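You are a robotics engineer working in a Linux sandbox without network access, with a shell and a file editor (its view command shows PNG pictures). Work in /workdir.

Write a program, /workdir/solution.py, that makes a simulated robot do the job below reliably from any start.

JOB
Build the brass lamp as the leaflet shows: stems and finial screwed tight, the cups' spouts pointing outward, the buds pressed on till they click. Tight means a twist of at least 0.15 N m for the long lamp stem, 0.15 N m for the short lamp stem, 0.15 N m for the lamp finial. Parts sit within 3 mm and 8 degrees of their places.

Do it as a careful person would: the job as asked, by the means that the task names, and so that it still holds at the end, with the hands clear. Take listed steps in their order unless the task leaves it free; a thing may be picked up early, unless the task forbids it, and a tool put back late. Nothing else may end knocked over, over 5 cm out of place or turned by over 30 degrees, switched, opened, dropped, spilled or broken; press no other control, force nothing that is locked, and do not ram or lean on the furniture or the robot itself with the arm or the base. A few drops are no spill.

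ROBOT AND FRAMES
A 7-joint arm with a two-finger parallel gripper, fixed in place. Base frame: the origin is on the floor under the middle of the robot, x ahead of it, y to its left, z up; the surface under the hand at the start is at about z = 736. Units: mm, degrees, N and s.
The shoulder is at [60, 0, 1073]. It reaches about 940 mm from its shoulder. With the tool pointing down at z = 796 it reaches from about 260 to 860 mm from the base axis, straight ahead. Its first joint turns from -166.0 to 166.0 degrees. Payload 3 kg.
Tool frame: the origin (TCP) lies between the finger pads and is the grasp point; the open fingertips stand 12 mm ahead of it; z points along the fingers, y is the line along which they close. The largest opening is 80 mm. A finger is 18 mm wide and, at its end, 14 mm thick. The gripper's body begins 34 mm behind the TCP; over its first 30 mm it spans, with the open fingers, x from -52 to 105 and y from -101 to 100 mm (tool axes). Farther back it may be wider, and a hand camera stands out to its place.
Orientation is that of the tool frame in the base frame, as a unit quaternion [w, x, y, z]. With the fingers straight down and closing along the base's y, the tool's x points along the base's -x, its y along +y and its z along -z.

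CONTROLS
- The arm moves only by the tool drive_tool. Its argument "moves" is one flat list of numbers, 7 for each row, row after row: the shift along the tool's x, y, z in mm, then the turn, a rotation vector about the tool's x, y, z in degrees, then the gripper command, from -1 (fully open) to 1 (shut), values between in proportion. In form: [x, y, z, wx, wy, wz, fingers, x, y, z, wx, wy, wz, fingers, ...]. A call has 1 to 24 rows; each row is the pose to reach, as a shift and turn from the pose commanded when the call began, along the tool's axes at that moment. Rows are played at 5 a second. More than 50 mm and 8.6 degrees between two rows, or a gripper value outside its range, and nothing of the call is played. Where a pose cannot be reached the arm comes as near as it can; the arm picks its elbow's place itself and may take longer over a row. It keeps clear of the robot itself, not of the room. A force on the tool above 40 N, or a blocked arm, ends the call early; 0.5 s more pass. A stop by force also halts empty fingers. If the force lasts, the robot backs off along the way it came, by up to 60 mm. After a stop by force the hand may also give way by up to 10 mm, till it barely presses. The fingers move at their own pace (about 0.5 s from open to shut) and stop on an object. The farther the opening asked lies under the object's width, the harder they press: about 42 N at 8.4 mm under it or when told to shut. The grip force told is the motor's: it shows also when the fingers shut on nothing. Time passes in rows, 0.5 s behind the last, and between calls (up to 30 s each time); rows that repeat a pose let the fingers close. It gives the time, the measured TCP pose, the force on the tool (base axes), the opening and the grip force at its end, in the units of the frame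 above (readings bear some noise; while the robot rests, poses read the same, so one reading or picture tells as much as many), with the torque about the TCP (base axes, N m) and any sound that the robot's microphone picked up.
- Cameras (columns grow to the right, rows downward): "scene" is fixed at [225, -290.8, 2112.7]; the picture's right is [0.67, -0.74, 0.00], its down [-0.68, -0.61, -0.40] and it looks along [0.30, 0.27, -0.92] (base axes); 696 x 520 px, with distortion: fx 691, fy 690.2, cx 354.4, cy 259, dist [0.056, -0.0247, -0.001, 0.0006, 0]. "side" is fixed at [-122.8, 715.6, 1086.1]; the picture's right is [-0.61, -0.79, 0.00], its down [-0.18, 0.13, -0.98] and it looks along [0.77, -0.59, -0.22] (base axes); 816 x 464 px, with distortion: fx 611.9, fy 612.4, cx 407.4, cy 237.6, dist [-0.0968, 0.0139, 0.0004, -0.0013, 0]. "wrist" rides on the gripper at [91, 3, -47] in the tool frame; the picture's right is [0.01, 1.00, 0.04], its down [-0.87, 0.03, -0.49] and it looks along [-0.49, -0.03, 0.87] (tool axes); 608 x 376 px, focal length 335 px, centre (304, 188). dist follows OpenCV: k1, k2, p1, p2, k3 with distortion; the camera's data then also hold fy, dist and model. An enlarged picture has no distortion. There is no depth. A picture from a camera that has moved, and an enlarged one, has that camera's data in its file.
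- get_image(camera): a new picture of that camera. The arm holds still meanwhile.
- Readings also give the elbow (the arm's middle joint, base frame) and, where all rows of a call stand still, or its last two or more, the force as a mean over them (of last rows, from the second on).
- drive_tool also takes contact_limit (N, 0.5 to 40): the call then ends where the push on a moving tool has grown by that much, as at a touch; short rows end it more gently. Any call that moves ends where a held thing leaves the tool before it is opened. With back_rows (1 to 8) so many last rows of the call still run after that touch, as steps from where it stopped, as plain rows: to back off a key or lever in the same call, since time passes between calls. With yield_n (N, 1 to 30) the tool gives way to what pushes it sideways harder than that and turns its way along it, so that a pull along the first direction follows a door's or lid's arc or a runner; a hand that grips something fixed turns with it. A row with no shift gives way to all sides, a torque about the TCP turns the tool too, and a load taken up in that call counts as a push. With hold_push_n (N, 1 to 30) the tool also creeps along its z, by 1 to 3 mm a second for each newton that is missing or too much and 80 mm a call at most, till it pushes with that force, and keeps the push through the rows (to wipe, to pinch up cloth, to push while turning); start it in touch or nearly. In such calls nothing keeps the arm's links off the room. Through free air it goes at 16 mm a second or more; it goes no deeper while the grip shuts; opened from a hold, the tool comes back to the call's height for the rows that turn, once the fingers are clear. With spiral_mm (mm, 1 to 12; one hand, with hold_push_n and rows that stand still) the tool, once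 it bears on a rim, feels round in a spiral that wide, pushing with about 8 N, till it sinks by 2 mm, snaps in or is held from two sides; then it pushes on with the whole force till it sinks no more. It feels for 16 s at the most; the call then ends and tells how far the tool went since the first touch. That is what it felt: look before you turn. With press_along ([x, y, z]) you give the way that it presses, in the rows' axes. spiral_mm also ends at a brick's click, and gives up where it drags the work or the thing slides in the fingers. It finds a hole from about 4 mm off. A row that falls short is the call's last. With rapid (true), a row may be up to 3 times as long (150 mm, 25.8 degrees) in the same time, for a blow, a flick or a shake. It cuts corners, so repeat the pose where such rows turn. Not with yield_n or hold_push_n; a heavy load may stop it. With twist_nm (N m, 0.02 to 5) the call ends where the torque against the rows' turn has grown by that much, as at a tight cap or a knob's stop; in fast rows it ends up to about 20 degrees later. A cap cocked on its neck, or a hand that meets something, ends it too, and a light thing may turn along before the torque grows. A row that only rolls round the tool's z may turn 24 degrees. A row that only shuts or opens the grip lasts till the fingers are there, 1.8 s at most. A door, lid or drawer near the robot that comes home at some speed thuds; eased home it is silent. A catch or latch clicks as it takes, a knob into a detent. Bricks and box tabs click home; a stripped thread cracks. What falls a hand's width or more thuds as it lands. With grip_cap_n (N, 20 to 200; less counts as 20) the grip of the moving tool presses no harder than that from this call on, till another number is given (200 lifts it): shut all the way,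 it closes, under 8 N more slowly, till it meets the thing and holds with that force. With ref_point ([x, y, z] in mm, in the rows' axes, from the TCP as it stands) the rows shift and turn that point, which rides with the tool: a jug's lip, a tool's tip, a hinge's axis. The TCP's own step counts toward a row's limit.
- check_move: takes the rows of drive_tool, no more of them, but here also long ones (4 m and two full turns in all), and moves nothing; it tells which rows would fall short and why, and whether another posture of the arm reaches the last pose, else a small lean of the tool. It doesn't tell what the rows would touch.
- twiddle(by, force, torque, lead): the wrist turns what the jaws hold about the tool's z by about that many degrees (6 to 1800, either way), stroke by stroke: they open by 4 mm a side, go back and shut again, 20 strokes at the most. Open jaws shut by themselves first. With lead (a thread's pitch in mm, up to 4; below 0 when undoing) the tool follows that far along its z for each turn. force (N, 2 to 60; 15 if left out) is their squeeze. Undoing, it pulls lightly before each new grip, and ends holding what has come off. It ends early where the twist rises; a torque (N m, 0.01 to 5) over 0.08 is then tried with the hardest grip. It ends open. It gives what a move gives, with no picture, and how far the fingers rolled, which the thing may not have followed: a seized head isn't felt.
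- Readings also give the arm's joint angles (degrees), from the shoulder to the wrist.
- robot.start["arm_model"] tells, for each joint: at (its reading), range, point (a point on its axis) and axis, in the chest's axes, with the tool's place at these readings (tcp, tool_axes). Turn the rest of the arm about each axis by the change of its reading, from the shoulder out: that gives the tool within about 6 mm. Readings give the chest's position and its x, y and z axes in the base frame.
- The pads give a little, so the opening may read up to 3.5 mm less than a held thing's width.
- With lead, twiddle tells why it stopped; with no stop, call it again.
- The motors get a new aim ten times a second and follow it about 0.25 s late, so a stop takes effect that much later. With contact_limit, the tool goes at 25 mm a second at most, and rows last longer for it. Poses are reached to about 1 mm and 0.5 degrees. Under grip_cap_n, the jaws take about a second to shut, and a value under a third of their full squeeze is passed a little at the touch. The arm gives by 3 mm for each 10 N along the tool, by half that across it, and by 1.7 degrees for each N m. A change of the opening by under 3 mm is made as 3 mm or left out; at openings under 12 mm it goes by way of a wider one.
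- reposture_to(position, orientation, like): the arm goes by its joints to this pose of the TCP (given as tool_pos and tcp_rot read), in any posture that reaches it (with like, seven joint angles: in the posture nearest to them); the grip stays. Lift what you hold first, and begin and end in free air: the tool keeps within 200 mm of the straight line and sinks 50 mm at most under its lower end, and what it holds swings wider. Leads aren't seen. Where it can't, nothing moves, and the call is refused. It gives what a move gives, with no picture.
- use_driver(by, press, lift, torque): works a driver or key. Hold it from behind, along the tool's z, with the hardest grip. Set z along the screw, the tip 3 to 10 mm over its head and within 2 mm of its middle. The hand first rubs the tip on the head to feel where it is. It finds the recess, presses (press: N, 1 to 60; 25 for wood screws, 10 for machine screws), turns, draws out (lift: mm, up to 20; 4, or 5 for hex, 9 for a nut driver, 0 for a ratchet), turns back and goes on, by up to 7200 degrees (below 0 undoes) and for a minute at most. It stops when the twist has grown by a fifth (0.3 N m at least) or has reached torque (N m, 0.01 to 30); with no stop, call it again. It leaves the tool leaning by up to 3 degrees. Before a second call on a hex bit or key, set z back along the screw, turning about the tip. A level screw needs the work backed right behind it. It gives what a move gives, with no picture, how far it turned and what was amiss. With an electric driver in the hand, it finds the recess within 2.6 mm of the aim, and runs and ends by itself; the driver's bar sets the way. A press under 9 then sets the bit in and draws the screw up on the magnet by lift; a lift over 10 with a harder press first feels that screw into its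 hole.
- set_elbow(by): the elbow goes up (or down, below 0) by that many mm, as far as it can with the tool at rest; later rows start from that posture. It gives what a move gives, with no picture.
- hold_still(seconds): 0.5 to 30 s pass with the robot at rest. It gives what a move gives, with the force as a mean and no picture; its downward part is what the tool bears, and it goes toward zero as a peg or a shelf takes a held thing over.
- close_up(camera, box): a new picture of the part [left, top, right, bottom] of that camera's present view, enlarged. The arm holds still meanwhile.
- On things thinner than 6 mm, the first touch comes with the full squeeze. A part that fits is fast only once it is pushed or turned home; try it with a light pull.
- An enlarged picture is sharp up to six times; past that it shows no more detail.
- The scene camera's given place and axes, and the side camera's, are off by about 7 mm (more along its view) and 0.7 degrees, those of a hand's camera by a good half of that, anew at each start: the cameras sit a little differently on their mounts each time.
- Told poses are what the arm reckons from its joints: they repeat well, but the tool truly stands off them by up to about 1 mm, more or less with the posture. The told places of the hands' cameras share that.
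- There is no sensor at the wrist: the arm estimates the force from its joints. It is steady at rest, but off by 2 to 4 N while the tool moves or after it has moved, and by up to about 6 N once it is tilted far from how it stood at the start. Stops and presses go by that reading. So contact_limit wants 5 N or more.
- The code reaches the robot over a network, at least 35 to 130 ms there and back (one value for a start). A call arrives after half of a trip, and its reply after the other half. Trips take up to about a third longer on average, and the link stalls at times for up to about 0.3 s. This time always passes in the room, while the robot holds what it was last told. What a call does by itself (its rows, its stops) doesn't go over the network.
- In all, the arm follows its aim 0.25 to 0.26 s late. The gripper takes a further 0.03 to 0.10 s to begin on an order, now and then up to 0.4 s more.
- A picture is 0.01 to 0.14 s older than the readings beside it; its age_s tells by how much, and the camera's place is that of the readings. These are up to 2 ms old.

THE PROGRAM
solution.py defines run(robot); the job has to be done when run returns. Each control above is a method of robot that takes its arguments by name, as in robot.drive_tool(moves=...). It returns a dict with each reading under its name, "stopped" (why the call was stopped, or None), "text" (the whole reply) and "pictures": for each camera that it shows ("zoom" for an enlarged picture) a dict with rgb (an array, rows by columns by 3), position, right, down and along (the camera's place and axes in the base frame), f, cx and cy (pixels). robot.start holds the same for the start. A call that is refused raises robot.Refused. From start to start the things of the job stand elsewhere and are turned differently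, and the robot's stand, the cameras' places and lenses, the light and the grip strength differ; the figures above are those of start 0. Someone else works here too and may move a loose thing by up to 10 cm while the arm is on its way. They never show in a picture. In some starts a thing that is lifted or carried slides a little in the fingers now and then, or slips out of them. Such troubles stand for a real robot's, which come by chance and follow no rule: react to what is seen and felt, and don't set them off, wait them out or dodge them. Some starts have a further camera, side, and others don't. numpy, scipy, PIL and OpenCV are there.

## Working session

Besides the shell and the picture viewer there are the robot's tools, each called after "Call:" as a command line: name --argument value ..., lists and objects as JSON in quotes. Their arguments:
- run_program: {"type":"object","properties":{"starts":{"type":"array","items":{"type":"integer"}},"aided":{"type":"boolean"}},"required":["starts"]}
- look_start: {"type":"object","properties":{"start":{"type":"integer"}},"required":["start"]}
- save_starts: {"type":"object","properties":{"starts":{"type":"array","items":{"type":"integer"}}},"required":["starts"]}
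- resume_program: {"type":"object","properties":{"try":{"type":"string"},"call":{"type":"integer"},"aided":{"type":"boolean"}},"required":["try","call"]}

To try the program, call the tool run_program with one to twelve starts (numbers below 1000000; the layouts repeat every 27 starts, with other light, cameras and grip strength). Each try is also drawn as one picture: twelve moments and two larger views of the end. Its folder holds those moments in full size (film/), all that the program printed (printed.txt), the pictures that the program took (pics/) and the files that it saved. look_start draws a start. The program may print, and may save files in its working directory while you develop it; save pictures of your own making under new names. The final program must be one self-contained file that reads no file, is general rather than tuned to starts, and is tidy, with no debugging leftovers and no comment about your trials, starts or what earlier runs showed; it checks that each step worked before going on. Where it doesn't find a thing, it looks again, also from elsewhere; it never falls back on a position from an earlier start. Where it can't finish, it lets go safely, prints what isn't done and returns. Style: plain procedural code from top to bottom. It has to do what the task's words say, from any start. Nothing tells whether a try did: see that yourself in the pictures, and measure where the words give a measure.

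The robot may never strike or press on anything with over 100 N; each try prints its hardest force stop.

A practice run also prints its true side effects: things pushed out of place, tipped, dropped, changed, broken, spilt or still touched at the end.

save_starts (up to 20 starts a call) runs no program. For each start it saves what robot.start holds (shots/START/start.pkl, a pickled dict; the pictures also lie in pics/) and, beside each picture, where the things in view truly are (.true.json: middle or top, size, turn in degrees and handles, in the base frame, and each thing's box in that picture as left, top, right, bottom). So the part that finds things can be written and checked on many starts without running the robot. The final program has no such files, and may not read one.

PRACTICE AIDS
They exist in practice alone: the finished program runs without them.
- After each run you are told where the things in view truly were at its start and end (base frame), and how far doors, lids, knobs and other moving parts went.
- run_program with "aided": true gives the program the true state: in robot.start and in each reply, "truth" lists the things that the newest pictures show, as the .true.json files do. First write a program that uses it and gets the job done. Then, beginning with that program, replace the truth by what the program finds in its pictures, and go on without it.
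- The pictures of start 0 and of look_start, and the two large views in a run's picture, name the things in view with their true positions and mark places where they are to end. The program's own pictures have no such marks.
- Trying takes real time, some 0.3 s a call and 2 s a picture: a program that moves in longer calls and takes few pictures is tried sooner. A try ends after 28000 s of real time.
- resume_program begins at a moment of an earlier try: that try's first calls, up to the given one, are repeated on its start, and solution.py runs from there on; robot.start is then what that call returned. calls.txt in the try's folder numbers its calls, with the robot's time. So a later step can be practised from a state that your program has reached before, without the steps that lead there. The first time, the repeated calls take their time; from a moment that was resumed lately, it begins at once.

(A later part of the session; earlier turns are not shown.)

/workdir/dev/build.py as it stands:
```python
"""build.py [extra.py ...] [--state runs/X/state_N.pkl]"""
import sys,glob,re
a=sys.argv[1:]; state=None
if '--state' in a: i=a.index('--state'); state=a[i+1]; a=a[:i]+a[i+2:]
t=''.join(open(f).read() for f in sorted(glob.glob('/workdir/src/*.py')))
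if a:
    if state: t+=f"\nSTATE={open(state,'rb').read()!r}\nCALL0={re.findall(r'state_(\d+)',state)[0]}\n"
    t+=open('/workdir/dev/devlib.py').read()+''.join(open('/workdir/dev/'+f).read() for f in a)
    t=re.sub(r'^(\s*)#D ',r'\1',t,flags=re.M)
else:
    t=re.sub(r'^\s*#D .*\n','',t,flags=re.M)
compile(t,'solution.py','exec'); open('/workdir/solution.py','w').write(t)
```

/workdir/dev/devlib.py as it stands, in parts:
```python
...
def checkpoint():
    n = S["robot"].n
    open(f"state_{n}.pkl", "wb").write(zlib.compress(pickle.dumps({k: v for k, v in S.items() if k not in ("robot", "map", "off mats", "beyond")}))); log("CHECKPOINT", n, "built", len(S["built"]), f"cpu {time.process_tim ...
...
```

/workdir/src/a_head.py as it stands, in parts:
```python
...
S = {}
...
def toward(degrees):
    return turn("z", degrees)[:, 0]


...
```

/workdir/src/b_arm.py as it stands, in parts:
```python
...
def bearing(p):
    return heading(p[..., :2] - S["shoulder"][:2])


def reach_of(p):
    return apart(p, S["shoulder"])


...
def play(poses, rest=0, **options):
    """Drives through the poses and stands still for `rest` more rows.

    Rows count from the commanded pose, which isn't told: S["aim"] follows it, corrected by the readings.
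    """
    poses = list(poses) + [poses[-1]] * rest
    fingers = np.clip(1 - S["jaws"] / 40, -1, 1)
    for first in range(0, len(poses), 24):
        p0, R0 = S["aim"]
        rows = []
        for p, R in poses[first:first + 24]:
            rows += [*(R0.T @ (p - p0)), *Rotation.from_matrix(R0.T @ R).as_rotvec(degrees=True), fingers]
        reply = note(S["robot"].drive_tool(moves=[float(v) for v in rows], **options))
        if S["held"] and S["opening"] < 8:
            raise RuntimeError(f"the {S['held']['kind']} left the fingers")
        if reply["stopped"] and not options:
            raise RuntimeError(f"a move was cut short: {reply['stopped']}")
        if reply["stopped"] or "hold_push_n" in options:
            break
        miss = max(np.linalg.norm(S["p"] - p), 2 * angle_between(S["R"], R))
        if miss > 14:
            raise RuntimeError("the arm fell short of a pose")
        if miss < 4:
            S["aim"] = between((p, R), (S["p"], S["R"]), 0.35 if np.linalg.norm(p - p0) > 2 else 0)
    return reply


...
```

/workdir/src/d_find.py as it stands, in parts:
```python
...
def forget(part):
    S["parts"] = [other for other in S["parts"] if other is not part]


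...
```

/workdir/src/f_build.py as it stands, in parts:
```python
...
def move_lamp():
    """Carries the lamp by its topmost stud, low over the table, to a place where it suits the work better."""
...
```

```bash
cd /workdir/dev && cat > x9.py <<'E'

_plan_grasp, _advance, _plan_lamp_move = plan_grasp, advance, plan_lamp_move
def plan_grasp(part, finished=False, like=None): return _plan_grasp(part, False, like)
def plan_lamp_move():
    if not S.get("forced"): return _plan_lamp_move()
    S["forced"] = False
    L = S["lamp"]["p"]
    ghost = {"kind": "bud", "p": L + 110 * toward(bearing(L) + 180 * (reach_of(L) < 560)), "R": np.eye(3)}
    S["parts"].append(ghost)
    try: return _plan_lamp_move()
    finally: forget(ghost)
def advance():
    done = len(S["built"])
    if S["calibrated"] and not S["stale"] and not S["upset"] and done == S["checked"]:
        k = int(S["lamp0"][0] // 7) % 4 if "lamp0" in S else S.setdefault("lamp0", S["lamp"]["p"].copy()) is None or int(S["lamp0"][0] // 7) % 4
        if done in ((0, 15), (3, 14), (15,), (15,))[k] and done not in S.setdefault("moves", []):
            S["moves"].append(done); S["forced"] = True; checkpoint()
            move_lamp()
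    return _advance()
E
cd .. && python3 dev/build.py x9.py
```

```text
(no output)
```

Call:
run_program --starts '[167,164,163,161,157,166,169,171,172,173]'

```text
start 167: the program ran to its end; ended at 2080 s after 1094 calls; force stops 0; side effects: none; picture: runs/029_start167/film.png
truly, at the start (base frame, mm): lamp foot middle [624.0, 160.0, 768.0], turned 103.0 degrees; round drip dish middle [792.0, -3.0, 751.0], turned 103.0 degrees; five-armed lamp branch middle [557.0, 480.0, 758.0], turned 10.0 degrees; five-lipped oil bowl middle [823.0, -135.0, 751.0], turned 103.0 degrees; spouted oil cup middle [619.0, -18.0, 750.0], turned 66.0 degrees; spouted oil cup middle [637.0, -137.0, 750.0], turned 142.0 degrees; spouted oil cup middle [432.0, -183.0, 742.0], turned 80.0 degrees; spouted oil cup middle [427.0, -84.0, 742.0], turned 20.0 degrees; spouted oil cup middle [697.0, -283.0, 742.0], turned 30.0 degrees; long lamp stem middle [565.0, 290.0, 758.0], turned 92.0 degrees; short lamp stem middle [608.0, 362.0, 756.0], turned 120.0 degrees; lamp finial middle [674.0, 328.0, 757.0], turned 160.0 degrees; lamp bud middle [637.0, 34.0, 751.0], turned 14.0 degrees; lamp bud middle [658.0, 78.0, 743.0], turned -64.0 degrees; lamp bud middle [757.0, -222.0, 751.0], turned 0.0 degrees; lamp bud middle [685.0, -55.0, 751.0], turned -147.0 degrees
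truly, at the end (base frame, mm): lamp foot middle [575.0, 162.0, 768.0], turned 106.0 degrees; round drip dish middle [574.0, 163.0, 783.0], turned 122.0 degrees; five-armed lamp branch middle [580.0, 166.0, 865.0], turned -58.0 degrees; five-lipped oil bowl middle [575.0, 163.0, 923.0], turned 16.0 degrees; spouted oil cup middle [557.0, 238.0, 868.0], turned 103.0 degrees; spouted oil cup middle [498.0, 169.0, 868.0], turned 176.0 degrees; spouted oil cup middle [545.0, 92.0, 868.0], turned -113.0 degrees; spouted oil cup middle [640.0, 204.0, 868.0], turned 31.0 degrees; spouted oil cup middle [633.0, 113.0, 868.0], turned -40.0 degrees; long lamp stem middle [575.0, 162.0, 836.0], turned -154.0 degrees; short lamp stem middle [575.0, 162.0, 906.0], turned -89.0 degrees; lamp finial middle [575.0, 162.0, 959.0], turned -82.0 degrees; lamp bud middle [629.0, 116.0, 883.0], turned 118.0 degrees; lamp bud middle [636.0, 200.0, 883.0], turned -109.0 degrees; lamp bud middle [557.0, 233.0, 883.0], turned -80.0 degrees; lamp bud middle [547.0, 96.0, 883.0], turned -97.0 degrees
Trying again: a move was cut short: stopped in row 8: the held thing left the tool; the commanded pose is now the measured one
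Trying again: the hand couldn't get at the bud
Trying again: the hand couldn't get at the bud
The lamp is built.

start 164: the program ran to its end; ended at 2172 s after 1243 calls; force stops 0; side effects: none; picture: runs/029_start164/film.png
truly, at the start (base frame, mm): lamp foot middle [653.0, 24.0, 777.0], turned 102.0 degrees; round drip dish middle [809.0, -163.0, 759.0], turned 97.0 degrees; five-armed lamp branch middle [623.0, 377.0, 767.0], turned -89.0 degrees; five-lipped oil bowl middle [880.0, -327.0, 760.0], turned -147.0 degrees; spouted oil cup middle [575.0, -161.0, 759.0], turned 105.0 degrees; spouted oil cup middle [512.0, -334.0, 751.0], turned 115.0 degrees; spouted oil cup middle [608.0, -370.0, 759.0], turned 105.0 degrees; spouted oil cup middle [667.0, -147.0, 759.0], turned 89.0 degrees; spouted oil cup middle [689.0, -313.0, 759.0], turned 55.0 degrees; long lamp stem middle [553.0, 112.0, 759.0], turned 126.0 degrees; short lamp stem middle [629.0, 172.0, 764.0], turned 100.0 degrees; lamp finial middle [754.0, 268.0, 765.0], turned -167.0 degrees; lamp bud middle [620.0, -69.0, 751.0], turned 160.0 degrees; lamp bud middle [810.0, -364.0, 759.0], turned 78.0 degrees; lamp bud middle [785.0, -317.0, 759.0], turned 67.0 degrees; lamp bud middle [723.0, -375.0, 759.0], turned -77.0 degrees
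truly, at the end (base frame, mm): lamp foot middle [605.0, 75.0, 777.0], turned 113.0 degrees; round drip dish middle [605.0, 75.0, 791.0], turned 121.0 degrees; five-armed lamp branch middle [601.0, 70.0, 874.0], turned 139.0 degrees; five-lipped oil bowl middle [606.0, 75.0, 932.0], turned 69.0 degrees; spouted oil cup middle [612.0, 151.0, 877.0], turned 86.0 degrees; spouted oil cup middle [535.0, 104.0, 877.0], turned 158.0 degrees; spouted oil cup middle [555.0, 16.0, 877.0], turned -131.0 degrees; spouted oil cup middle [681.0, 92.0, 877.0], turned 13.0 degrees; spouted oil cup middle [646.0, 8.0, 877.0], turned -59.0 degrees; long lamp stem middle [605.0, 75.0, 844.0], turned -170.0 degrees; short lamp stem middle [605.0, 75.0, 915.0], turned -94.0 degrees; lamp finial middle [605.0, 75.0, 967.0], turned 71.0 degrees; lamp bud middle [676.0, 91.0, 891.0], turned 24.0 degrees; lamp bud middle [559.0, 20.0, 891.0], turned 30.0 degrees; lamp bud middle [539.0, 103.0, 891.0], turned -42.0 degrees; lamp bud middle [643.0, 13.0, 891.0], turned -73.0 degrees
Trying again: a move was cut short: stopped in row 7: the held thing left the tool; the commanded pose is now the measured one
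Trying again: the fingers met something on their way to the short stem
Trying again: the hand couldn't get at the bud
Trying again: the hand couldn't get at the bud
The lamp is built.

start 163: the program ran to its end; ended at 1799 s after 904 calls; force stops 0; side effects: none; picture: runs/029_start163/film.png
truly, at the start (base frame, mm): lamp foot middle [601.0, 64.0, 778.0], turned -68.0 degrees; round drip dish middle [773.0, -84.0, 760.0], turned 106.0 degrees; five-armed lamp branch middle [565.0, 337.0, 767.0], turned 158.0 degrees; five-lipped oil bowl middle [830.0, -277.0, 761.0], turned 108.0 degrees; spouted oil cup middle [538.0, -145.0, 760.0], turned -79.0 degrees; spouted oil cup middle [491.0, -244.0, 752.0], turned 49.0 degrees; spouted oil cup middle [506.0, -347.0, 752.0], turned 74.0 degrees; spouted oil cup middle [620.0, -151.0, 760.0], turned -100.0 degrees; spouted oil cup middle [709.0, -374.0, 752.0], turned -9.0 degrees; long lamp stem middle [507.0, 188.0, 768.0], turned 90.0 degrees; short lamp stem middle [607.0, 235.0, 789.0], turned 114.0 degrees; lamp finial middle [764.0, 82.0, 758.0], turned 55.0 degrees; lamp bud middle [690.0, -278.0, 760.0], turned -23.0 degrees; lamp bud middle [585.0, -38.0, 752.0], turned 26.0 degrees; lamp bud middle [720.0, -171.0, 763.0], turned 106.0 degrees; lamp bud middle [733.0, -219.0, 763.0], turned 106.0 degrees
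truly, at the end (base frame, mm): lamp foot middle [548.0, 48.0, 778.0], turned -71.0 degrees; round drip dish middle [548.0, 49.0, 792.0], turned 74.0 degrees; five-armed lamp branch middle [543.0, 52.0, 874.0], turned 62.0 degrees; five-lipped oil bowl middle [549.0, 48.0, 933.0], turned -12.0 degrees; spouted oil cup middle [583.0, -21.0, 878.0], turned -64.0 degrees; spouted oil cup middle [563.0, 124.0, 878.0], turned 80.0 degrees; spouted oil cup middle [493.0, -5.0, 878.0], turned -136.0 degrees; spouted oil cup middle [481.0, 85.0, 878.0], turned 152.0 degrees; spouted oil cup middle [626.0, 59.0, 878.0], turned 7.0 degrees; long lamp stem middle [548.0, 48.0, 845.0], turned -180.0 degrees; short lamp stem middle [548.0, 48.0, 916.0], turned 40.0 degrees; lamp finial middle [548.0, 48.0, 968.0], turned -125.0 degrees; lamp bud middle [562.0, 119.0, 892.0], turned -106.0 degrees; lamp bud middle [620.0, 58.0, 892.0], turned -99.0 degrees; lamp bud middle [485.0, 82.0, 892.0], turned -16.0 degrees; lamp bud middle [497.0, -1.0, 892.0], turned 114.0 degrees
Trying again: the fingers missed the dish
Trying again: a move was cut short: stopped in row 5: the held thing left the tool; the commanded pose is now the measured one
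Trying again: the hand couldn't get at the bud
Trying again: the hand couldn't get at the bud
The lamp is built.

start 161: the program ran to its end; ended at 1846 s after 1005 calls; force stops 0; side effects: none; picture: runs/029_start161/film.png
truly, at the start (base frame, mm): lamp foot middle [529.0, 114.0, 771.0], turned 22.0 degrees; round drip dish middle [745.0, -10.0, 753.0], turned 101.0 degrees; five-armed lamp branch middle [544.0, 428.0, 761.0], turned 157.0 degrees; five-lipped oil bowl middle [791.0, -162.0, 754.0], turned 116.0 degrees; spouted oil cup middle [394.0, -60.0, 745.0], turned 86.0 degrees; spouted oil cup middle [646.0, -262.0, 745.0], turned 106.0 degrees; spouted oil cup middle [540.0, -313.0, 745.0], turned 154.0 degrees; spouted oil cup middle [600.0, -73.0, 753.0], turned 59.0 degrees; spouted oil cup middle [633.0, -142.0, 753.0], turned 4.0 degrees; long lamp stem middle [457.0, 249.0, 757.0], turned -31.0 degrees; short lamp stem middle [581.0, 295.0, 758.0], turned 177.0 degrees; lamp finial middle [705.0, 140.0, 752.0], turned 104.0 degrees; lamp bud middle [666.0, 6.0, 756.0], turned 101.0 degrees; lamp bud middle [565.0, 21.0, 753.0], turned 115.0 degrees; lamp bud middle [538.0, -31.0, 753.0], turned 28.0 degrees; lamp bud middle [711.0, -186.0, 753.0], turned -94.0 degrees
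truly, at the end (base frame, mm): lamp foot middle [473.0, 176.0, 771.0], turned 16.0 degrees; round drip dish middle [473.0, 177.0, 785.0], turned 113.0 degrees; five-armed lamp branch middle [465.0, 178.0, 868.0], turned 79.0 degrees; five-lipped oil bowl middle [472.0, 176.0, 926.0], turned 7.0 degrees; spouted oil cup middle [542.0, 210.0, 871.0], turned 26.0 degrees; spouted oil cup middle [435.0, 109.0, 871.0], turned -119.0 degrees; spouted oil cup middle [397.0, 191.0, 871.0], turned 169.0 degrees; spouted oil cup middle [462.0, 253.0, 871.0], turned 97.0 degrees; spouted oil cup middle [525.0, 120.0, 871.0], turned -46.0 degrees; long lamp stem middle [473.0, 176.0, 838.0], turned -166.0 degrees; short lamp stem middle [473.0, 176.0, 909.0], turned 61.0 degrees; lamp finial middle [473.0, 176.0, 961.0], turned 99.0 degrees; lamp bud middle [402.0, 190.0, 886.0], turned 58.0 degrees; lamp bud middle [537.0, 207.0, 886.0], turned 46.0 degrees; lamp bud middle [463.0, 248.0, 886.0], turned 136.0 degrees; lamp bud middle [521.0, 124.0, 886.0], turned -56.0 degrees
Trying again: the hand couldn't get at the bud
Trying again: the hand couldn't get at the bud
Trying again: a move was cut short: stopped in row 4: the held thing left the tool; the commanded pose is now the measured one
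The lamp is built.

start 157: the program ran to its end; ended at 1657 s after 819 calls; force stops 0; side effects: none; picture: runs/029_start157/film.png
truly, at the start (base frame, mm): lamp foot middle [598.0, 397.0, 773.0], turned 124.0 degrees; round drip dish middle [788.0, 299.0, 756.0], turned 122.0 degrees; five-armed lamp branch middle [463.0, 690.0, 763.0], turned -51.0 degrees; five-lipped oil bowl middle [890.0, 143.0, 756.0], turned 31.0 degrees; spouted oil cup middle [522.0, 147.0, 747.0], turned -85.0 degrees; spouted oil cup middle [700.0, 78.0, 755.0], turned -160.0 degrees; spouted oil cup middle [784.0, -6.0, 747.0], turned 52.0 degrees; spouted oil cup middle [668.0, 181.0, 755.0], turned -127.0 degrees; spouted oil cup middle [636.0, -22.0, 747.0], turned 154.0 degrees; long lamp stem middle [513.0, 468.0, 755.0], turned -67.0 degrees; short lamp stem middle [507.0, 539.0, 784.0], turned 7.0 degrees; lamp finial middle [683.0, 505.0, 754.0], turned 68.0 degrees; lamp bud middle [601.0, 204.0, 756.0], turned 146.0 degrees; lamp bud middle [628.0, 276.0, 756.0], turned -95.0 degrees; lamp bud middle [761.0, 201.0, 759.0], turned 122.0 degrees; lamp bud middle [771.0, 102.0, 756.0], turned -108.0 degrees
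truly, at the end (base frame, mm): lamp foot middle [519.0, 350.0, 773.0], turned 122.0 degrees; round drip dish middle [518.0, 351.0, 788.0], turned 153.0 degrees; five-armed lamp branch middle [525.0, 346.0, 870.0], turned -123.0 degrees; five-lipped oil bowl middle [518.0, 350.0, 928.0], turned -122.0 degrees; spouted oil cup middle [578.0, 399.0, 873.0], turned 42.0 degrees; spouted oil cup middle [442.0, 346.0, 873.0], turned -178.0 degrees; spouted oil cup middle [491.0, 422.0, 873.0], turned 111.0 degrees; spouted oil cup middle [499.0, 275.0, 873.0], turned -105.0 degrees; spouted oil cup middle [584.0, 308.0, 873.0], turned -33.0 degrees; long lamp stem middle [519.0, 350.0, 841.0], turned 58.0 degrees; short lamp stem middle [519.0, 350.0, 911.0], turned -52.0 degrees; lamp finial middle [519.0, 350.0, 964.0], turned -66.0 degrees; lamp bud middle [579.0, 311.0, 888.0], turned -22.0 degrees; lamp bud middle [575.0, 395.0, 888.0], turned 29.0 degrees; lamp bud middle [500.0, 280.0, 888.0], turned 74.0 degrees; lamp bud middle [447.0, 346.0, 888.0], turned 174.0 degrees
Trying again: a move was cut short: stopped in row 6: the held thing left the tool; the commanded pose is now the measured one
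The lamp is built.

start 166: the program ran to its end; ended at 2306 s after 1318 calls; force stops 0; side effects: none; picture: runs/029_start166/film.png
truly, at the start (base frame, mm): lamp foot middle [470.0, 503.0, 782.0], turned 127.0 degrees; round drip dish middle [710.0, 450.0, 765.0], turned 131.0 degrees; five-armed lamp branch middle [304.0, 794.0, 772.0], turned 72.0 degrees; five-lipped oil bowl middle [822.0, 325.0, 765.0], turned -5.0 degrees; spouted oil cup middle [445.0, 250.0, 756.0], turned 126.0 degrees; spouted oil cup middle [565.0, 174.0, 756.0], turned -76.0 degrees; spouted oil cup middle [781.0, 159.0, 756.0], turned -19.0 degrees; spouted oil cup middle [587.0, 297.0, 764.0], turned -21.0 degrees; spouted oil cup middle [656.0, 237.0, 764.0], turned -30.0 degrees; long lamp stem middle [293.0, 587.0, 772.0], turned 43.0 degrees; short lamp stem middle [328.0, 655.0, 793.0], turned 88.0 degrees; lamp finial middle [524.0, 615.0, 763.0], turned 175.0 degrees; lamp bud middle [633.0, 426.0, 768.0], turned 131.0 degrees; lamp bud middle [511.0, 372.0, 765.0], turned 80.0 degrees; lamp bud middle [645.0, 352.0, 765.0], turned 49.0 degrees; lamp bud middle [756.0, 256.0, 765.0], turned -111.0 degrees
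truly, at the end (base frame, mm): lamp foot middle [483.0, 502.0, 782.0], turned 110.0 degrees; round drip dish middle [483.0, 502.0, 797.0], turned 150.0 degrees; five-armed lamp branch middle [488.0, 498.0, 879.0], turned -122.0 degrees; five-lipped oil bowl middle [483.0, 501.0, 937.0], turned -115.0 degrees; spouted oil cup middle [455.0, 574.0, 882.0], turned 99.0 degrees; spouted oil cup middle [460.0, 429.0, 882.0], turned -144.0 degrees; spouted oil cup middle [543.0, 548.0, 882.0], turned 7.0 degrees; spouted oil cup middle [548.0, 464.0, 882.0], turned 5.0 degrees; spouted oil cup middle [410.0, 502.0, 882.0], turned 101.0 degrees; long lamp stem middle [483.0, 502.0, 850.0], turned 2.0 degrees; short lamp stem middle [483.0, 502.0, 920.0], turned -56.0 degrees; lamp finial middle [524.0, 615.0, 763.0], turned 175.0 degrees; lamp bud middle [464.0, 432.0, 897.0], turned 70.0 degrees; lamp bud middle [538.0, 547.0, 897.0], turned 173.0 degrees; lamp bud middle [543.0, 463.0, 897.0], turned 160.0 degrees; lamp bud middle [456.0, 568.0, 897.0], turned 108.0 degrees
Trying again: the bud isn't where it was
Trying again: the lamp doesn't stand as it did
Trying again: the hand couldn't get at the finial
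Trying again: the lamp doesn't stand as it did
Trying again: the lamp doesn't stand as it did
Trying again: the lamp doesn't stand as it did
Trying again: the lamp doesn't stand as it did
Trying again: the lamp doesn't stand as it did
Trying again: the lamp doesn't stand as it did
Trying again: the lamp doesn't stand as it did
Trying again: the lamp doesn't stand as it did
Trying again: the lamp doesn't stand as it did
Trying again: the lamp doesn't stand as it did
Not done: a finial isn't mounted

start 169: the program ran to its end; ended at 189 s after 146 calls; force stops 0; side effects: lamp lower is still touched; picture: runs/029_start169/film.png
truly, at the start (base frame, mm): lamp foot middle [595.0, 57.0, 768.0], turned 8.0 degrees; round drip dish middle [800.0, -107.0, 751.0], turned 97.0 degrees; five-armed lamp branch middle [602.0, 449.0, 758.0], turned 89.0 degrees; five-lipped oil bowl middle [870.0, -299.0, 751.0], turned 21.0 degrees; spouted oil cup middle [548.0, -134.0, 747.0], turned -72.0 degrees; spouted oil cup middle [570.0, -367.0, 742.0], turned 31.0 degrees; spouted oil cup middle [570.0, -253.0, 750.0], turned -155.0 degrees; spouted oil cup middle [667.0, -130.0, 750.0], turned -106.0 degrees; spouted oil cup middle [669.0, -382.0, 742.0], turned -126.0 degrees; long lamp stem middle [528.0, 196.0, 758.0], turned 174.0 degrees; short lamp stem middle [635.0, 251.0, 779.0], turned 101.0 degrees; lamp finial middle [674.0, 219.0, 757.0], turned -22.0 degrees; lamp bud middle [722.0, -85.0, 754.0], turned 97.0 degrees; lamp bud middle [608.0, -65.0, 751.0], turned 84.0 degrees; lamp bud middle [531.0, -84.0, 742.0], turned -77.0 degrees; lamp bud middle [740.0, -234.0, 754.0], turned 97.0 degrees
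truly, at the end (base frame, mm): lamp foot middle [595.0, 57.0, 768.0], turned 8.0 degrees; round drip dish middle [595.0, 57.0, 783.0], turned 98.0 degrees; five-armed lamp branch middle [602.0, 449.0, 758.0], turned 89.0 degrees; five-lipped oil bowl middle [870.0, -299.0, 751.0], turned 21.0 degrees; spouted oil cup middle [548.0, -134.0, 747.0], turned -72.0 degrees; spouted oil cup middle [570.0, -367.0, 742.0], turned 31.0 degrees; spouted oil cup middle [570.0, -253.0, 750.0], turned -155.0 degrees; spouted oil cup middle [667.0, -130.0, 750.0], turned -106.0 degrees; spouted oil cup middle [669.0, -382.0, 742.0], turned -126.0 degrees; long lamp stem middle [473.0, 177.0, 1069.0], turned 89.0 degrees; short lamp stem middle [635.0, 251.0, 779.0], turned 101.0 degrees; lamp finial middle [674.0, 219.0, 757.0], turned -22.0 degrees; lamp bud middle [722.0, -85.0, 754.0], turned 97.0 degrees; lamp bud middle [609.0, -63.0, 750.0], turned 34.0 degrees; lamp bud middle [531.0, -84.0, 742.0], turned -77.0 degrees; lamp bud middle [740.0, -234.0, 754.0], turned 97.0 degrees
Trying again: it found no way there; nothing moved
Trying again: it found no way there; nothing moved
Trying again: it found no way there; nothing moved
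Trying again: it found no way there; nothing moved
Trying again: it found no way there; nothing moved
Trying again: it found no way there; nothing moved
Trying again: it found no way there; nothing moved
Trying again: it found no way there; nothing moved
Trying again: it found no way there; nothing moved
Trying again: it found no way there; nothing moved
Trying again: it found no way there; nothing moved
Trying again: it found no way there; nothing moved
The hand stays where it is: it found no way there; nothing moved
Not done: a long stem isn't mounted; a branch isn't mounted; a short stem isn't mounted; a cup isn't mounted; a cup isn't mounted; a cup isn't mounted; a cup isn't mounted; a cup isn't mounted; a bud isn't mounted; a bud isn't mounted; a bud isn't mounted; a bud isn't mounted; a bud isn't mounted; a bowl isn't mounted; a finial isn't mounted

start 171: the program ran to its end; ended at 1754 s after 958 calls; force stops 0; side effects: none; picture: runs/029_start171/film.png
truly, at the start (base frame, mm): lamp foot middle [494.0, 315.0, 776.0], turned -90.0 degrees; round drip dish middle [765.0, 297.0, 758.0], turned 126.0 degrees; five-armed lamp branch middle [412.0, 693.0, 766.0], turned -98.0 degrees; five-lipped oil bowl middle [917.0, 161.0, 759.0], turned 167.0 degrees; spouted oil cup middle [655.0, 159.0, 758.0], turned 118.0 degrees; spouted oil cup middle [712.0, 62.0, 758.0], turned -144.0 degrees; spouted oil cup middle [695.0, -19.0, 755.0], turned -6.0 degrees; spouted oil cup middle [558.0, 173.0, 758.0], turned 86.0 degrees; spouted oil cup middle [782.0, 4.0, 750.0], turned -4.0 degrees; long lamp stem middle [437.0, 440.0, 758.0], turned 94.0 degrees; short lamp stem middle [427.0, 541.0, 763.0], turned -19.0 degrees; lamp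 finial middle [574.0, 645.0, 764.0], turned 171.0 degrees; lamp bud middle [633.0, 260.0, 758.0], turned 153.0 degrees; lamp bud middle [837.0, 133.0, 758.0], turned 94.0 degrees; lamp bud middle [744.0, 197.0, 761.0], turned 126.0 degrees; lamp bud middle [781.0, 115.0, 758.0], turned 133.0 degrees
truly, at the end (base frame, mm): lamp foot middle [490.0, 310.0, 776.0], turned -91.0 degrees; round drip dish middle [490.0, 311.0, 790.0], turned 143.0 degrees; five-armed lamp branch middle [489.0, 303.0, 873.0], turned 162.0 degrees; five-lipped oil bowl middle [491.0, 310.0, 931.0], turned 11.0 degrees; spouted oil cup middle [468.0, 236.0, 876.0], turned -105.0 degrees; spouted oil cup middle [414.0, 310.0, 876.0], turned -179.0 degrees; spouted oil cup middle [467.0, 383.0, 876.0], turned 107.0 degrees; spouted oil cup middle [554.0, 354.0, 876.0], turned 16.0 degrees; spouted oil cup middle [553.0, 265.0, 876.0], turned -34.0 degrees; long lamp stem middle [490.0, 310.0, 843.0], turned -178.0 degrees; short lamp stem middle [490.0, 310.0, 914.0], turned -91.0 degrees; lamp finial middle [490.0, 310.0, 966.0], turned -88.0 degrees; lamp bud middle [468.0, 378.0, 891.0], turned 116.0 degrees; lamp bud middle [419.0, 310.0, 891.0], turned 18.0 degrees; lamp bud middle [469.0, 241.0, 891.0], turned 75.0 degrees; lamp bud middle [549.0, 268.0, 891.0], turned -53.0 degrees
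Trying again: the lamp doesn't stand as it did
Not done: a cup is turned amiss

start 172: the program ran to its end; ended at 1934 s after 1077 calls; force stops 0; side effects: none; picture: runs/029_start172/film.png
truly, at the start (base frame, mm): lamp foot middle [690.0, -19.0, 782.0], turned 88.0 degrees; round drip dish middle [754.0, -214.0, 764.0], turned 87.0 degrees; five-armed lamp branch middle [713.0, 318.0, 771.0], turned 2.0 degrees; five-lipped oil bowl middle [786.0, -429.0, 764.0], turned -82.0 degrees; spouted oil cup middle [489.0, -253.0, 756.0], turned -31.0 degrees; spouted oil cup middle [608.0, -385.0, 764.0], turned 54.0 degrees; spouted oil cup middle [571.0, -463.0, 756.0], turned -27.0 degrees; spouted oil cup middle [604.0, -194.0, 764.0], turned -52.0 degrees; spouted oil cup middle [336.0, -278.0, 756.0], turned -137.0 degrees; long lamp stem middle [545.0, 154.0, 772.0], turned 72.0 degrees; short lamp stem middle [622.0, 142.0, 793.0], turned 174.0 degrees; lamp finial middle [772.0, 113.0, 770.0], turned 27.0 degrees; lamp bud middle [711.0, -345.0, 764.0], turned 122.0 degrees; lamp bud middle [639.0, -266.0, 764.0], turned 47.0 degrees; lamp bud middle [546.0, -172.0, 764.0], turned 92.0 degrees; lamp bud middle [544.0, -136.0, 764.0], turned 114.0 degrees
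truly, at the end (base frame, mm): lamp foot middle [687.0, -20.0, 782.0], turned 85.0 degrees; round drip dish middle [688.0, -19.0, 796.0], turned 93.0 degrees; five-armed lamp branch middle [695.0, -20.0, 878.0], turned -89.0 degrees; five-lipped oil bowl middle [687.0, -19.0, 936.0], turned 115.0 degrees; spouted oil cup middle [713.0, 53.0, 882.0], turned 48.0 degrees; spouted oil cup middle [626.0, -66.0, 882.0], turned -151.0 degrees; spouted oil cup middle [765.0, -19.0, 882.0], turned -5.0 degrees; spouted oil cup middle [626.0, 26.0, 882.0], turned 132.0 degrees; spouted oil cup middle [712.0, -93.0, 882.0], turned -81.0 degrees; long lamp stem middle [687.0, -20.0, 849.0], turned 179.0 degrees; short lamp stem middle [687.0, -20.0, 920.0], turned 173.0 degrees; lamp finial middle [687.0, -20.0, 972.0], turned -121.0 degrees; lamp bud middle [711.0, -88.0, 896.0], turned -84.0 degrees; lamp bud middle [630.0, -63.0, 896.0], turned -106.0 degrees; lamp bud middle [760.0, -19.0, 896.0], turned -14.0 degrees; lamp bud middle [709.0, 49.0, 896.0], turned 97.0 degrees
Trying again: the fingers met something on their way to the long stem
Trying again: the bud left the fingers
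Trying again: the bud left the fingers
Trying again: the lamp doesn't stand as it did
Not done: a cup is turned amiss; a cup is turned amiss; a cup is turned amiss; a cup is turned amiss; a bowl is turned amiss

start 173: the program ran to its end; ended at 1837 s after 1017 calls; force stops 0; side effects: none; picture: runs/029_start173/film.png
truly, at the start (base frame, mm): lamp foot middle [494.0, 427.0, 783.0], turned 127.0 degrees; round drip dish middle [714.0, 348.0, 765.0], turned 127.0 degrees; five-armed lamp branch middle [333.0, 759.0, 773.0], turned 148.0 degrees; five-lipped oil bowl middle [796.0, 239.0, 766.0], turned 127.0 degrees; spouted oil cup middle [582.0, 177.0, 765.0], turned 23.0 degrees; spouted oil cup middle [675.0, 190.0, 765.0], turned -31.0 degrees; spouted oil cup middle [566.0, 29.0, 757.0], turned 76.0 degrees; spouted oil cup middle [584.0, 279.0, 765.0], turned -103.0 degrees; spouted oil cup middle [759.0, 49.0, 757.0], turned -105.0 degrees; long lamp stem middle [272.0, 478.0, 765.0], turned 132.0 degrees; short lamp stem middle [432.0, 527.0, 769.0], turned -122.0 degrees; lamp finial middle [576.0, 521.0, 763.0], turned 87.0 degrees; lamp bud middle [742.0, 139.0, 765.0], turned -43.0 degrees; lamp bud middle [759.0, 187.0, 765.0], turned -166.0 degrees; lamp bud middle [817.0, 179.0, 765.0], turned -43.0 degrees; lamp bud middle [900.0, 177.0, 757.0], turned 41.0 degrees
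truly, at the end (base frame, mm): lamp foot middle [455.0, 348.0, 783.0], turned 101.0 degrees; round drip dish middle [455.0, 348.0, 797.0], turned 111.0 degrees; five-armed lamp branch middle [452.0, 355.0, 880.0], turned 15.0 degrees; five-lipped oil bowl middle [455.0, 347.0, 938.0], turned 16.0 degrees; spouted oil cup middle [514.0, 300.0, 883.0], turned -39.0 degrees; spouted oil cup middle [377.0, 352.0, 883.0], turned 179.0 degrees; spouted oil cup middle [519.0, 390.0, 883.0], turned 35.0 degrees; spouted oil cup middle [434.0, 422.0, 883.0], turned 106.0 degrees; spouted oil cup middle [427.0, 276.0, 883.0], turned -110.0 degrees; long lamp stem middle [455.0, 348.0, 850.0], turned -175.0 degrees; short lamp stem middle [455.0, 348.0, 921.0], turned 80.0 degrees; lamp finial middle [455.0, 348.0, 973.0], turned 120.0 degrees; lamp bud middle [382.0, 352.0, 897.0], turned -173.0 degrees; lamp bud middle [435.0, 418.0, 897.0], turned 150.0 degrees; lamp bud middle [429.0, 281.0, 897.0], turned 78.0 degrees; lamp bud middle [514.0, 387.0, 897.0], turned -97.0 degrees
Trying again: a move was cut short: stopped in row 17: the held thing left the tool; the commanded pose is now the measured one
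The lamp is built.
```

```bash
cd /workdir && for r in runs/029_*; do echo "== $r"; awk '/^CHECKPOINT/{b=$4} /NOTE move lamp/{on=1; k=0; print "built",b,$0} on&&/contact_limit/&&k==0{k=1} on&&k>0&&!/get_image/{print; k++; if(k>5||/MISHAP/)on=0}' $r/log.txt | sed -E 's/ T=\[[^]]*\]//; s/drive_tool//; s/ mF=\[[^]]*\]//; s/ q=\[[^]]*\]//; s/; the commanded pose is now the measured one//; s/ t=[0-9.]+//; s/ to=\[[^]]*\]//; s/stopped=stopped in//' | cut -c1-150; done
```

```text
== runs/029_start157
built 3 NOTE move lamp [-147.  -42.    0.] 9.090709167988393
  #216  contact_limit=7 n=13 -> p=[598.4,399.7,889.2] F=[0.4,2.2,0.6] op=23.5 gf=0.0
  #217  n=2 -> p=[598.7,399.0,888.5] F=[1.5,0.3,0.7] op=7.3 gf=26.2
  #218  n=2 -> p=[597.7,398.6,889.5] F=[-0.4,2.4,-16.5] op=7.3 gf=26.5
  #219  n=24 ->  row 6: the held thing left the tool p=[574.5,392.5,900.1] F=[2.0,0.4,1.8] op=0.0 gf=20.9
MISHAP a move was cut short: stopped in row 6: the held thing left the tool ['move_lamp', 'line', 'play']
built 14 NOTE move lamp [-69. -49.   0.] 9.143571314855308
  #689  contact_limit=7 n=12 -> p=[582.1,394.5,940.5] F=[-0.7,1.1,-0.4] op=23.8 gf=0.0
  #690  n=2 -> p=[582.2,394.1,940.3] F=[0.2,0.1,-0.3] op=7.6 gf=25.8
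  #691  n=2 -> p=[581.8,393.9,940.4] F=[3.1,3.1,-16.2] op=7.6 gf=25.4
  #692  n=17 -> p=[516.7,347.4,961.3] F=[4.2,5.1,-10.7] op=7.0 gf=25.8
  #693  contact_limit=7 n=17 ->  row 5: TOUCH the tool got p=[516.8,348.0,970.9] F=[0.1,1.7,1.8] op=0.0 gf=20.4
== runs/029_start161
built 13 NOTE move lamp [-49.  63.   0.] 9.189751254288353
  #715  contact_limit=7 n=12 -> p=[523.7,111.6,937.3] F=[-1.0,0.0,-2.8] op=23.6 gf=0.1
  #716  n=2 -> p=[523.7,111.3,938.0] F=[-1.0,-2.1,-2.1] op=7.5 gf=42.9
  #717  n=2 -> p=[521.9,112.3,938.3] F=[-0.2,0.7,-26.5] op=7.5 gf=42.8
  #718  n=16 -> p=[475.9,174.7,956.6] F=[-0.3,0.4,-26.3] op=7.3 gf=42.9
  #719  contact_limit=7 n=15 -> p=[474.7,175.3,938.2] F=[-1.0,0.6,-20.2] op=7.3 gf=43.0
built 15 NOTE move lamp [64.  2.  1.] 17.53218909404211
  #867  contact_limit=7 n=13 -> p=[474.0,176.6,946.9] F=[1.0,0.2,-1.7] op=23.8 gf=0.0
  #868  n=2 -> p=[474.5,175.6,947.1] F=[1.3,-3.1,-0.7] op=7.0 gf=43.2
  #869  n=4 ->  row 4: the held thing left the tool p=[474.2,177.2,967.2] F=[1.1,0.8,-2.4] op=0.0 gf=33.3
MISHAP a move was cut short: stopped in row 4: the held thing left the tool ['move_lamp', 'line', 'play']
== runs/029_start163
built 3 NOTE move lamp [35. 28.  0.] 9.196487878007588
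  #258  contact_limit=7 n=13 -> p=[597.3,65.4,892.8] F=[1.1,-0.6,0.4] op=23.8 gf=0.1
  #259  n=2 -> p=[597.4,65.4,893.0] F=[0.2,0.5,1.5] op=7.3 gf=25.4
  #260  n=2 -> p=[596.6,66.0,897.7] F=[0.0,1.1,-13.6] op=7.3 gf=25.0
  #261  n=10 ->  row 5: the held thing left the tool p=[613.1,76.2,906.3] F=[0.8,0.2,1.7] op=0.0 gf=19.9
MISHAP a move was cut short: stopped in row 5: the held thing left the tool ['move_lamp', 'line', 'play']
built 13 NOTE move lamp [19. 18. -0.] 9.0
  #671  contact_limit=7 n=12 -> p=[605.1,69.8,945.6] F=[-0.6,0.0,0.2] op=24.4 gf=0.2
  #672  n=2 -> p=[605.0,69.8,945.4] F=[-0.7,0.1,0.2] op=7.3 gf=25.4
  #673  n=2 -> p=[603.2,69.5,946.1] F=[4.9,0.6,-17.4] op=7.3 gf=24.6
  #674  n=6 -> p=[625.0,87.6,961.7] F=[0.7,0.4,-24.9] op=7.3 gf=24.8
  #675  contact_limit=7 n=14 ->  row 14: TOUCH the tool got p=[623.4,88.2,945.7] F=[-0.3,0.5,-20.8] op=7.3 gf=25.2
built 14 NOTE move lamp [-76. -41.  -0.] 9.0
  #792  contact_limit=7 n=13 -> p=[623.9,87.9,945.5] F=[-1.1,-0.2,3.7] op=24.1 gf=0.2
  #793  n=2 -> p=[623.9,88.3,945.5] F=[-1.2,0.1,2.8] op=7.3 gf=25.0
  #794  n=2 -> p=[623.1,88.3,945.5] F=[2.8,0.6,-14.5] op=7.3 gf=25.0
  #795  n=18 -> p=[548.3,47.9,962.0] F=[0.5,0.7,-25.7] op=7.3 gf=24.8
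  #796  contact_limit=7 n=14 ->  row 14: TOUCH the tool got p=[547.4,47.8,946.1] F=[0.2,0.5,-24.7] op=7.3 gf=25.0
== runs/029_start164
built 3 NOTE move lamp [-139.   29.    0.] 9.200816762882937
  #217  contact_limit=7 n=12 -> p=[645.6,21.7,892.3] F=[-1.2,-2.1,1.4] op=24.1 gf=0.1
  #218  n=2 -> p=[645.6,22.2,892.4] F=[-1.3,0.1,1.1] op=6.8 gf=35.4
  #219  n=2 -> p=[645.2,20.5,894.0] F=[-1.4,-2.6,-16.7] op=7.6 gf=35.9
  #220  n=24 ->  row 7: the held thing left the tool p=[614.6,29.0,905.1] F=[1.5,-2.3,0.6] op=0.0 gf=27.6
MISHAP a move was cut short: stopped in row 7: the held thing left the tool ['move_lamp', 'line', 'play']
built 13 NOTE move lamp [58. 74. -0.] 9.0
  #950  contact_limit=7 n=13 -> p=[624.5,25.7,944.3] F=[0.7,-2.3,3.0] op=23.8 gf=0.0
  #951  n=2 -> p=[624.3,26.5,944.2] F=[0.5,0.3,2.9] op=7.6 gf=36.3
  #952  n=2 -> p=[623.1,25.8,944.2] F=[2.6,0.6,-15.7] op=7.6 gf=36.0
  #953  n=19 -> p=[683.7,99.1,961.4] F=[1.7,0.0,-25.6] op=7.6 gf=35.9
  #954  contact_limit=7 n=14 ->  row 14: TOUCH the tool got p=[682.0,100.1,944.7] F=[0.0,-0.3,-21.5] op=7.6 gf=35.8
built 14 NOTE move lamp [-77. -24.   0.] 9.008659880358096
  #1077  contact_limit=7 n=13 -> p=[682.7,98.9,944.6] F=[0.9,-3.5,1.6] op=23.8 gf=0.0
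  #1078  n=2 -> p=[682.7,99.5,944.0] F=[0.5,1.3,0.9] op=7.6 gf=36.2
  #1079  n=2 -> p=[681.8,99.4,944.4] F=[4.2,2.0,-15.4] op=7.6 gf=36.8
  #1080  n=17 -> p=[604.8,75.2,961.1] F=[0.3,-0.3,-24.3] op=7.6 gf=35.6
  #1081  contact_limit=7 n=14 ->  row 14: TOUCH the tool got p=[605.4,74.9,944.6] F=[1.0,0.2,-22.0] op=7.6 gf=35.9
== runs/029_start166
built 15 NOTE move lamp [-68. -46.   0.] 9.262649218799993
  #735  contact_limit=7 n=12 -> p=[471.3,501.0,959.3] F=[0.6,1.6,1.9] op=24.2 gf=0.0
  #736  n=2 -> p=[470.7,501.7,959.0] F=[-1.0,2.9,1.5] op=7.0 gf=30.7
  #737  n=2 -> p=[470.6,501.5,959.8] F=[0.5,5.9,-11.9] op=7.0 gf=31.2
  #738  n=17 -> p=[405.3,454.7,975.9] F=[6.0,5.1,-8.5] op=6.6 gf=31.2
  #739  contact_limit=7 n=14 ->  row 1: TOUCH the tool got p=[404.5,454.9,977.1] F=[0.1,3.1,1.5] op=0.0 gf=24.1
built 15 NOTE move lamp [-16. -61.   0.] 9.151413354465376
  #824  contact_limit=7 n=12 -> p=[472.1,498.4,959.1] F=[0.4,0.4,0.1] op=23.8 gf=0.1
  #825  n=2 -> p=[472.0,498.3,958.8] F=[0.3,0.9,0.7] op=6.6 gf=30.7
  #826  n=2 -> p=[471.8,498.3,959.9] F=[1.0,3.9,-12.9] op=7.0 gf=31.1
  #827  n=13 -> p=[456.4,439.0,975.9] F=[1.2,8.3,-8.3] op=6.6 gf=31.1
  #828  contact_limit=7 n=14 ->  row 4: TOUCH the tool got p=[456.2,439.5,976.1] F=[0.8,7.2,-6.8] op=6.6 gf=31.0
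built 15 NOTE move lamp [-22. -56.   0.] 9.09479570197243
  #879  contact_limit=7 n=12 -> p=[477.7,493.7,959.2] F=[-0.4,2.8,1.3] op=23.4 gf=0.0
  #880  n=2 -> p=[477.5,494.2,959.4] F=[-1.6,3.7,2.0] op=7.0 gf=31.0
  #881  n=2 -> p=[477.1,493.9,960.7] F=[2.3,5.7,-13.2] op=7.0 gf=30.9
  #882  n=13 -> p=[455.4,438.7,971.2] F=[1.8,9.0,-9.3] op=7.0 gf=31.0
  #883  contact_limit=7 n=9 ->  row 6: TOUCH the tool got p=[456.0,440.1,971.2] F=[0.7,8.7,-0.4] op=7.0 gf=31.8
built 15 NOTE move lamp [-22. -57.   0.] 9.205304132452511
  #932  contact_limit=7 n=13 -> p=[477.8,494.1,958.2] F=[0.3,0.8,1.2] op=24.2 gf=0.0
  #933  n=2 -> p=[477.7,494.4,959.1] F=[-0.7,1.6,1.3] op=7.0 gf=30.0
  #934  n=2 -> p=[477.7,494.1,959.9] F=[3.0,4.7,-13.3] op=7.0 gf=31.0
  #935  n=13 -> p=[454.9,438.6,974.3] F=[2.6,7.5,-12.0] op=6.6 gf=30.7
  #936  contact_limit=7 n=13 ->  row 5: TOUCH the tool got p=[455.5,439.9,974.1] F=[0.4,7.6,-8.0] op=6.6 gf=31.0
built 15 NOTE move lamp [-22. -57.   0.] 9.209229571998662
  #985  contact_limit=7 n=12 -> p=[479.2,494.0,959.3] F=[0.1,1.4,2.6] op=24.2 gf=0.1
  #986  n=2 -> p=[479.5,493.7,959.3] F=[0.3,0.1,2.0] op=7.0 gf=30.9
  #987  n=2 -> p=[479.0,493.2,960.2] F=[1.9,4.3,-12.1] op=7.0 gf=31.0
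  #988  n=13 -> p=[455.2,438.0,973.5] F=[1.7,8.7,-12.3] op=6.6 gf=30.2
  #989  contact_limit=7 n=12 ->  row 5: TOUCH the tool got p=[455.3,438.6,973.6] F=[1.3,8.2,-6.8] op=6.6 gf=30.6
built 15 NOTE move lamp [-22. -57.   0.] 9.183680372615981
  #1038  contact_limit=7 n=13 -> p=[480.0,493.1,959.4] F=[0.7,1.2,2.7] op=24.2 gf=0.1
  #1039  n=2 -> p=[480.1,493.4,959.8] F=[2.1,2.4,1.6] op=7.0 gf=31.1
  #1040  n=2 -> p=[479.4,492.7,960.0] F=[4.4,3.9,-12.1] op=7.0 gf=31.1
  #1041  n=13 -> p=[455.2,437.3,973.8] F=[0.2,7.1,-10.1] op=6.6 gf=30.8
  #1042  contact_limit=7 n=12 ->  row 5: TOUCH the tool got p=[455.3,438.3,973.9] F=[0.9,8.1,-6.2] op=6.6 gf=30.6
built 15 NOTE move lamp [-22. -56.   0.] 9.268494404834655
  #1091  contact_limit=7 n=13 -> p=[479.3,491.3,959.0] F=[-0.2,2.1,1.5] op=23.4 gf=0.1
  #1092  n=2 -> p=[479.0,491.7,959.1] F=[-0.7,2.9,1.8] op=7.0 gf=30.5
  #1093  n=2 -> p=[478.8,491.5,960.1] F=[3.0,4.6,-12.4] op=7.0 gf=31.1
  #1094  n=13 -> p=[458.2,436.9,975.6] F=[2.5,8.4,-9.6] op=6.6 gf=31.1
  #1095  contact_limit=7 n=13 ->  row 4: TOUCH the tool got p=[457.8,437.7,975.6] F=[2.4,7.2,-6.7] op=6.6 gf=30.6
built 15 NOTE move lamp [-23. -58.   0.] 9.150733345790172
  #1144  contact_limit=7 n=12 -> p=[478.0,496.4,959.3] F=[0.7,1.4,1.8] op=24.6 gf=0.0
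  #1145  n=2 -> p=[477.6,496.7,959.4] F=[-0.9,2.3,2.0] op=7.0 gf=31.3
  #1146  n=2 -> p=[477.1,496.1,960.0] F=[1.3,5.3,-12.4] op=7.0 gf=30.6
  #1147  n=13 -> p=[454.7,439.5,974.4] F=[0.6,7.5,-9.6] op=6.6 gf=31.2
  #1148  contact_limit=7 n=13 ->  row 4: TOUCH the tool got p=[454.7,439.7,974.5] F=[1.5,7.4,-7.0] op=6.6 gf=30.9
built 15 NOTE move lamp [-25. -60.  -0.] 9.0
  #1197  contact_limit=7 n=12 -> p=[480.3,497.8,959.5] F=[-0.3,1.5,2.4] op=23.8 gf=0.0
  #1198  n=2 -> p=[480.2,497.8,959.4] F=[-1.1,1.9,2.2] op=7.0 gf=30.1
  #1199  n=2 -> p=[479.5,497.3,960.3] F=[2.1,5.5,-12.3] op=7.0 gf=30.7
  #1200  n=13 -> p=[454.7,439.8,971.0] F=[1.1,7.6,-7.7] op=7.0 gf=30.7
  #1201  contact_limit=7 n=9 ->  row 7: TOUCH the tool got p=[455.7,442.0,970.7] F=[-0.6,7.0,-0.9] op=7.0 gf=30.8
built 15 NOTE move lamp [-25. -60.   0.] 9.257157504258657
  #1250  contact_limit=7 n=13 -> p=[481.5,497.5,959.2] F=[-1.2,0.8,2.5] op=23.8 gf=0.0
  #1251  n=2 -> p=[481.6,497.4,958.9] F=[0.2,2.0,1.8] op=7.0 gf=31.0
  #1252  n=2 -> p=[481.0,496.9,960.0] F=[2.4,4.1,-13.7] op=7.0 gf=30.8
  #1253  n=14 -> p=[454.8,439.1,970.6] F=[-0.3,7.0,-8.2] op=7.0 gf=31.9
  #1254  contact_limit=7 n=9 ->  row 7: TOUCH the tool got p=[455.3,440.5,970.6] F=[-0.7,7.7,-0.6] op=7.0 gf=31.0
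built 15 NOTE move lamp [-26. -60.   0.] 9.249638077653572
  #1303  contact_limit=7 n=13 -> p=[482.9,496.9,959.2] F=[-0.3,1.3,1.1] op=23.8 gf=0.1
  #1304  n=2 -> p=[482.5,497.3,959.1] F=[-1.6,2.9,0.7] op=7.0 gf=30.5
  #1305  n=2 -> p=[481.8,496.6,959.8] F=[1.5,5.3,-13.7] op=7.0 gf=30.7
  #1306  n=14 -> p=[456.5,437.6,976.1] F=[3.0,7.4,-8.3] op=6.6 gf=30.5
  #1307  contact_limit=7 n=14 ->  row 4: TOUCH the tool got p=[456.8,438.4,976.1] F=[1.0,6.5,-7.2] op=6.6 gf=31.3
== runs/029_start167
built 3 NOTE move lamp [-140.   -3.    0.] 9.148067277538303
  #216  contact_limit=7 n=12 -> p=[623.6,156.4,884.3] F=[-1.1,1.2,0.7] op=23.8 gf=0.0
  #217  n=2 -> p=[623.7,156.3,884.4] F=[-0.1,0.3,0.7] op=7.0 gf=32.0
  #218  n=2 -> p=[622.0,156.3,886.1] F=[1.1,-0.5,-19.3] op=7.3 gf=31.9
  #219  n=24 ->  row 8: the held thing left the tool p=[588.0,154.7,896.2] F=[0.5,-0.3,-1.3] op=0.0 gf=25.3
MISHAP a move was cut short: stopped in row 8: the held thing left the tool ['move_lamp', 'line', 'play']
built 13 NOTE move lamp [-107.    6.    0.] 9.307824298678952
  #809  contact_limit=7 n=13 -> p=[597.3,156.9,935.1] F=[-0.2,-1.2,1.2] op=23.8 gf=0.0
  #810  n=2 -> p=[597.3,156.7,935.1] F=[-0.2,-1.7,1.7] op=7.5 gf=32.3
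  #811  n=2 -> p=[595.9,156.4,935.2] F=[-1.3,-0.5,-21.8] op=7.5 gf=32.2
  #812  n=22 -> p=[491.9,163.1,954.1] F=[-1.2,2.0,-26.9] op=7.5 gf=31.9
  #813  contact_limit=7 n=15 ->  row 15: TOUCH the tool got p=[490.0,162.9,935.3] F=[-0.8,1.0,-26.3] op=7.5 gf=32.4
built 14 NOTE move lamp [85. -1.  0.] 9.26269898963153
  #959  contact_limit=7 n=13 -> p=[489.8,164.1,935.7] F=[0.6,0.9,0.2] op=24.3 gf=0.0
  #960  n=2 -> p=[489.8,163.6,935.2] F=[1.3,-0.9,1.3] op=7.5 gf=32.0
  #961  n=2 -> p=[488.4,163.2,935.4] F=[1.7,0.3,-22.3] op=7.5 gf=32.2
  #962  n=18 -> p=[576.1,163.9,954.4] F=[0.6,2.4,-25.9] op=7.5 gf=32.4
  #963  contact_limit=7 n=15 ->  row 15: TOUCH the tool got p=[575.2,162.5,935.5] F=[-0.9,1.7,-24.9] op=7.5 gf=31.6
== runs/029_start169
== runs/029_start171
built 15 NOTE move lamp [67. 51.  0.] 9.063044714399325
  #806  contact_limit=7 n=12 -> p=[495.5,311.6,952.7] F=[0.4,0.6,-0.4] op=23.5 gf=0.0
  #807  n=2 -> p=[495.5,312.1,952.4] F=[-0.8,2.1,0.0] op=7.0 gf=29.1
  #808  n=2 -> p=[495.5,311.4,953.2] F=[1.5,2.9,-18.1] op=7.0 gf=28.6
  #809  n=18 -> p=[561.8,360.3,963.2] F=[-2.4,-3.5,-12.0] op=7.0 gf=29.1
  #810  contact_limit=7 n=9 ->  row 9: TOUCH the tool got p=[563.6,361.2,963.2] F=[-3.7,-3.3,-1.0] op=7.0 gf=29.4
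== runs/029_start172
built 15 NOTE move lamp [-79. -23.   0.] 9.422656958514153
  #937  contact_limit=7 n=13 -> p=[687.1,-17.6,957.1] F=[-0.9,0.5,1.3] op=23.8 gf=0.1
  #938  n=2 -> p=[687.0,-18.3,957.1] F=[-0.7,-2.4,-0.2] op=7.0 gf=23.7
  #939  n=2 -> p=[686.7,-18.2,958.7] F=[3.0,-1.5,-14.6] op=7.2 gf=23.7
  #940  n=17 -> p=[609.3,-37.4,969.3] F=[4.6,2.1,-14.2] op=7.3 gf=24.0
  #941  contact_limit=7 n=9 ->  row 7: TOUCH the tool got p=[611.6,-37.3,969.3] F=[5.0,3.6,-3.3] op=7.2 gf=23.6
== runs/029_start173
built 15 NOTE move lamp [-34. -76.   0.] 9.441006516983975
  #883  contact_limit=7 n=13 -> p=[492.2,426.3,959.0] F=[1.1,1.3,0.1] op=24.2 gf=0.1
  #884  n=2 -> p=[493.0,425.7,959.0] F=[2.5,-0.2,0.2] op=6.8 gf=38.5
  #885  n=2 -> p=[491.4,425.3,959.6] F=[3.3,2.3,-16.6] op=6.8 gf=38.4
  #886  n=17 ->  row 17: the held thing left the tool p=[460.4,350.6,979.2] F=[0.7,1.2,0.9] op=0.0 gf=28.2
MISHAP a move was cut short: stopped in row 17: the held thing left the tool ['move_lamp', 'line', 'play']
```

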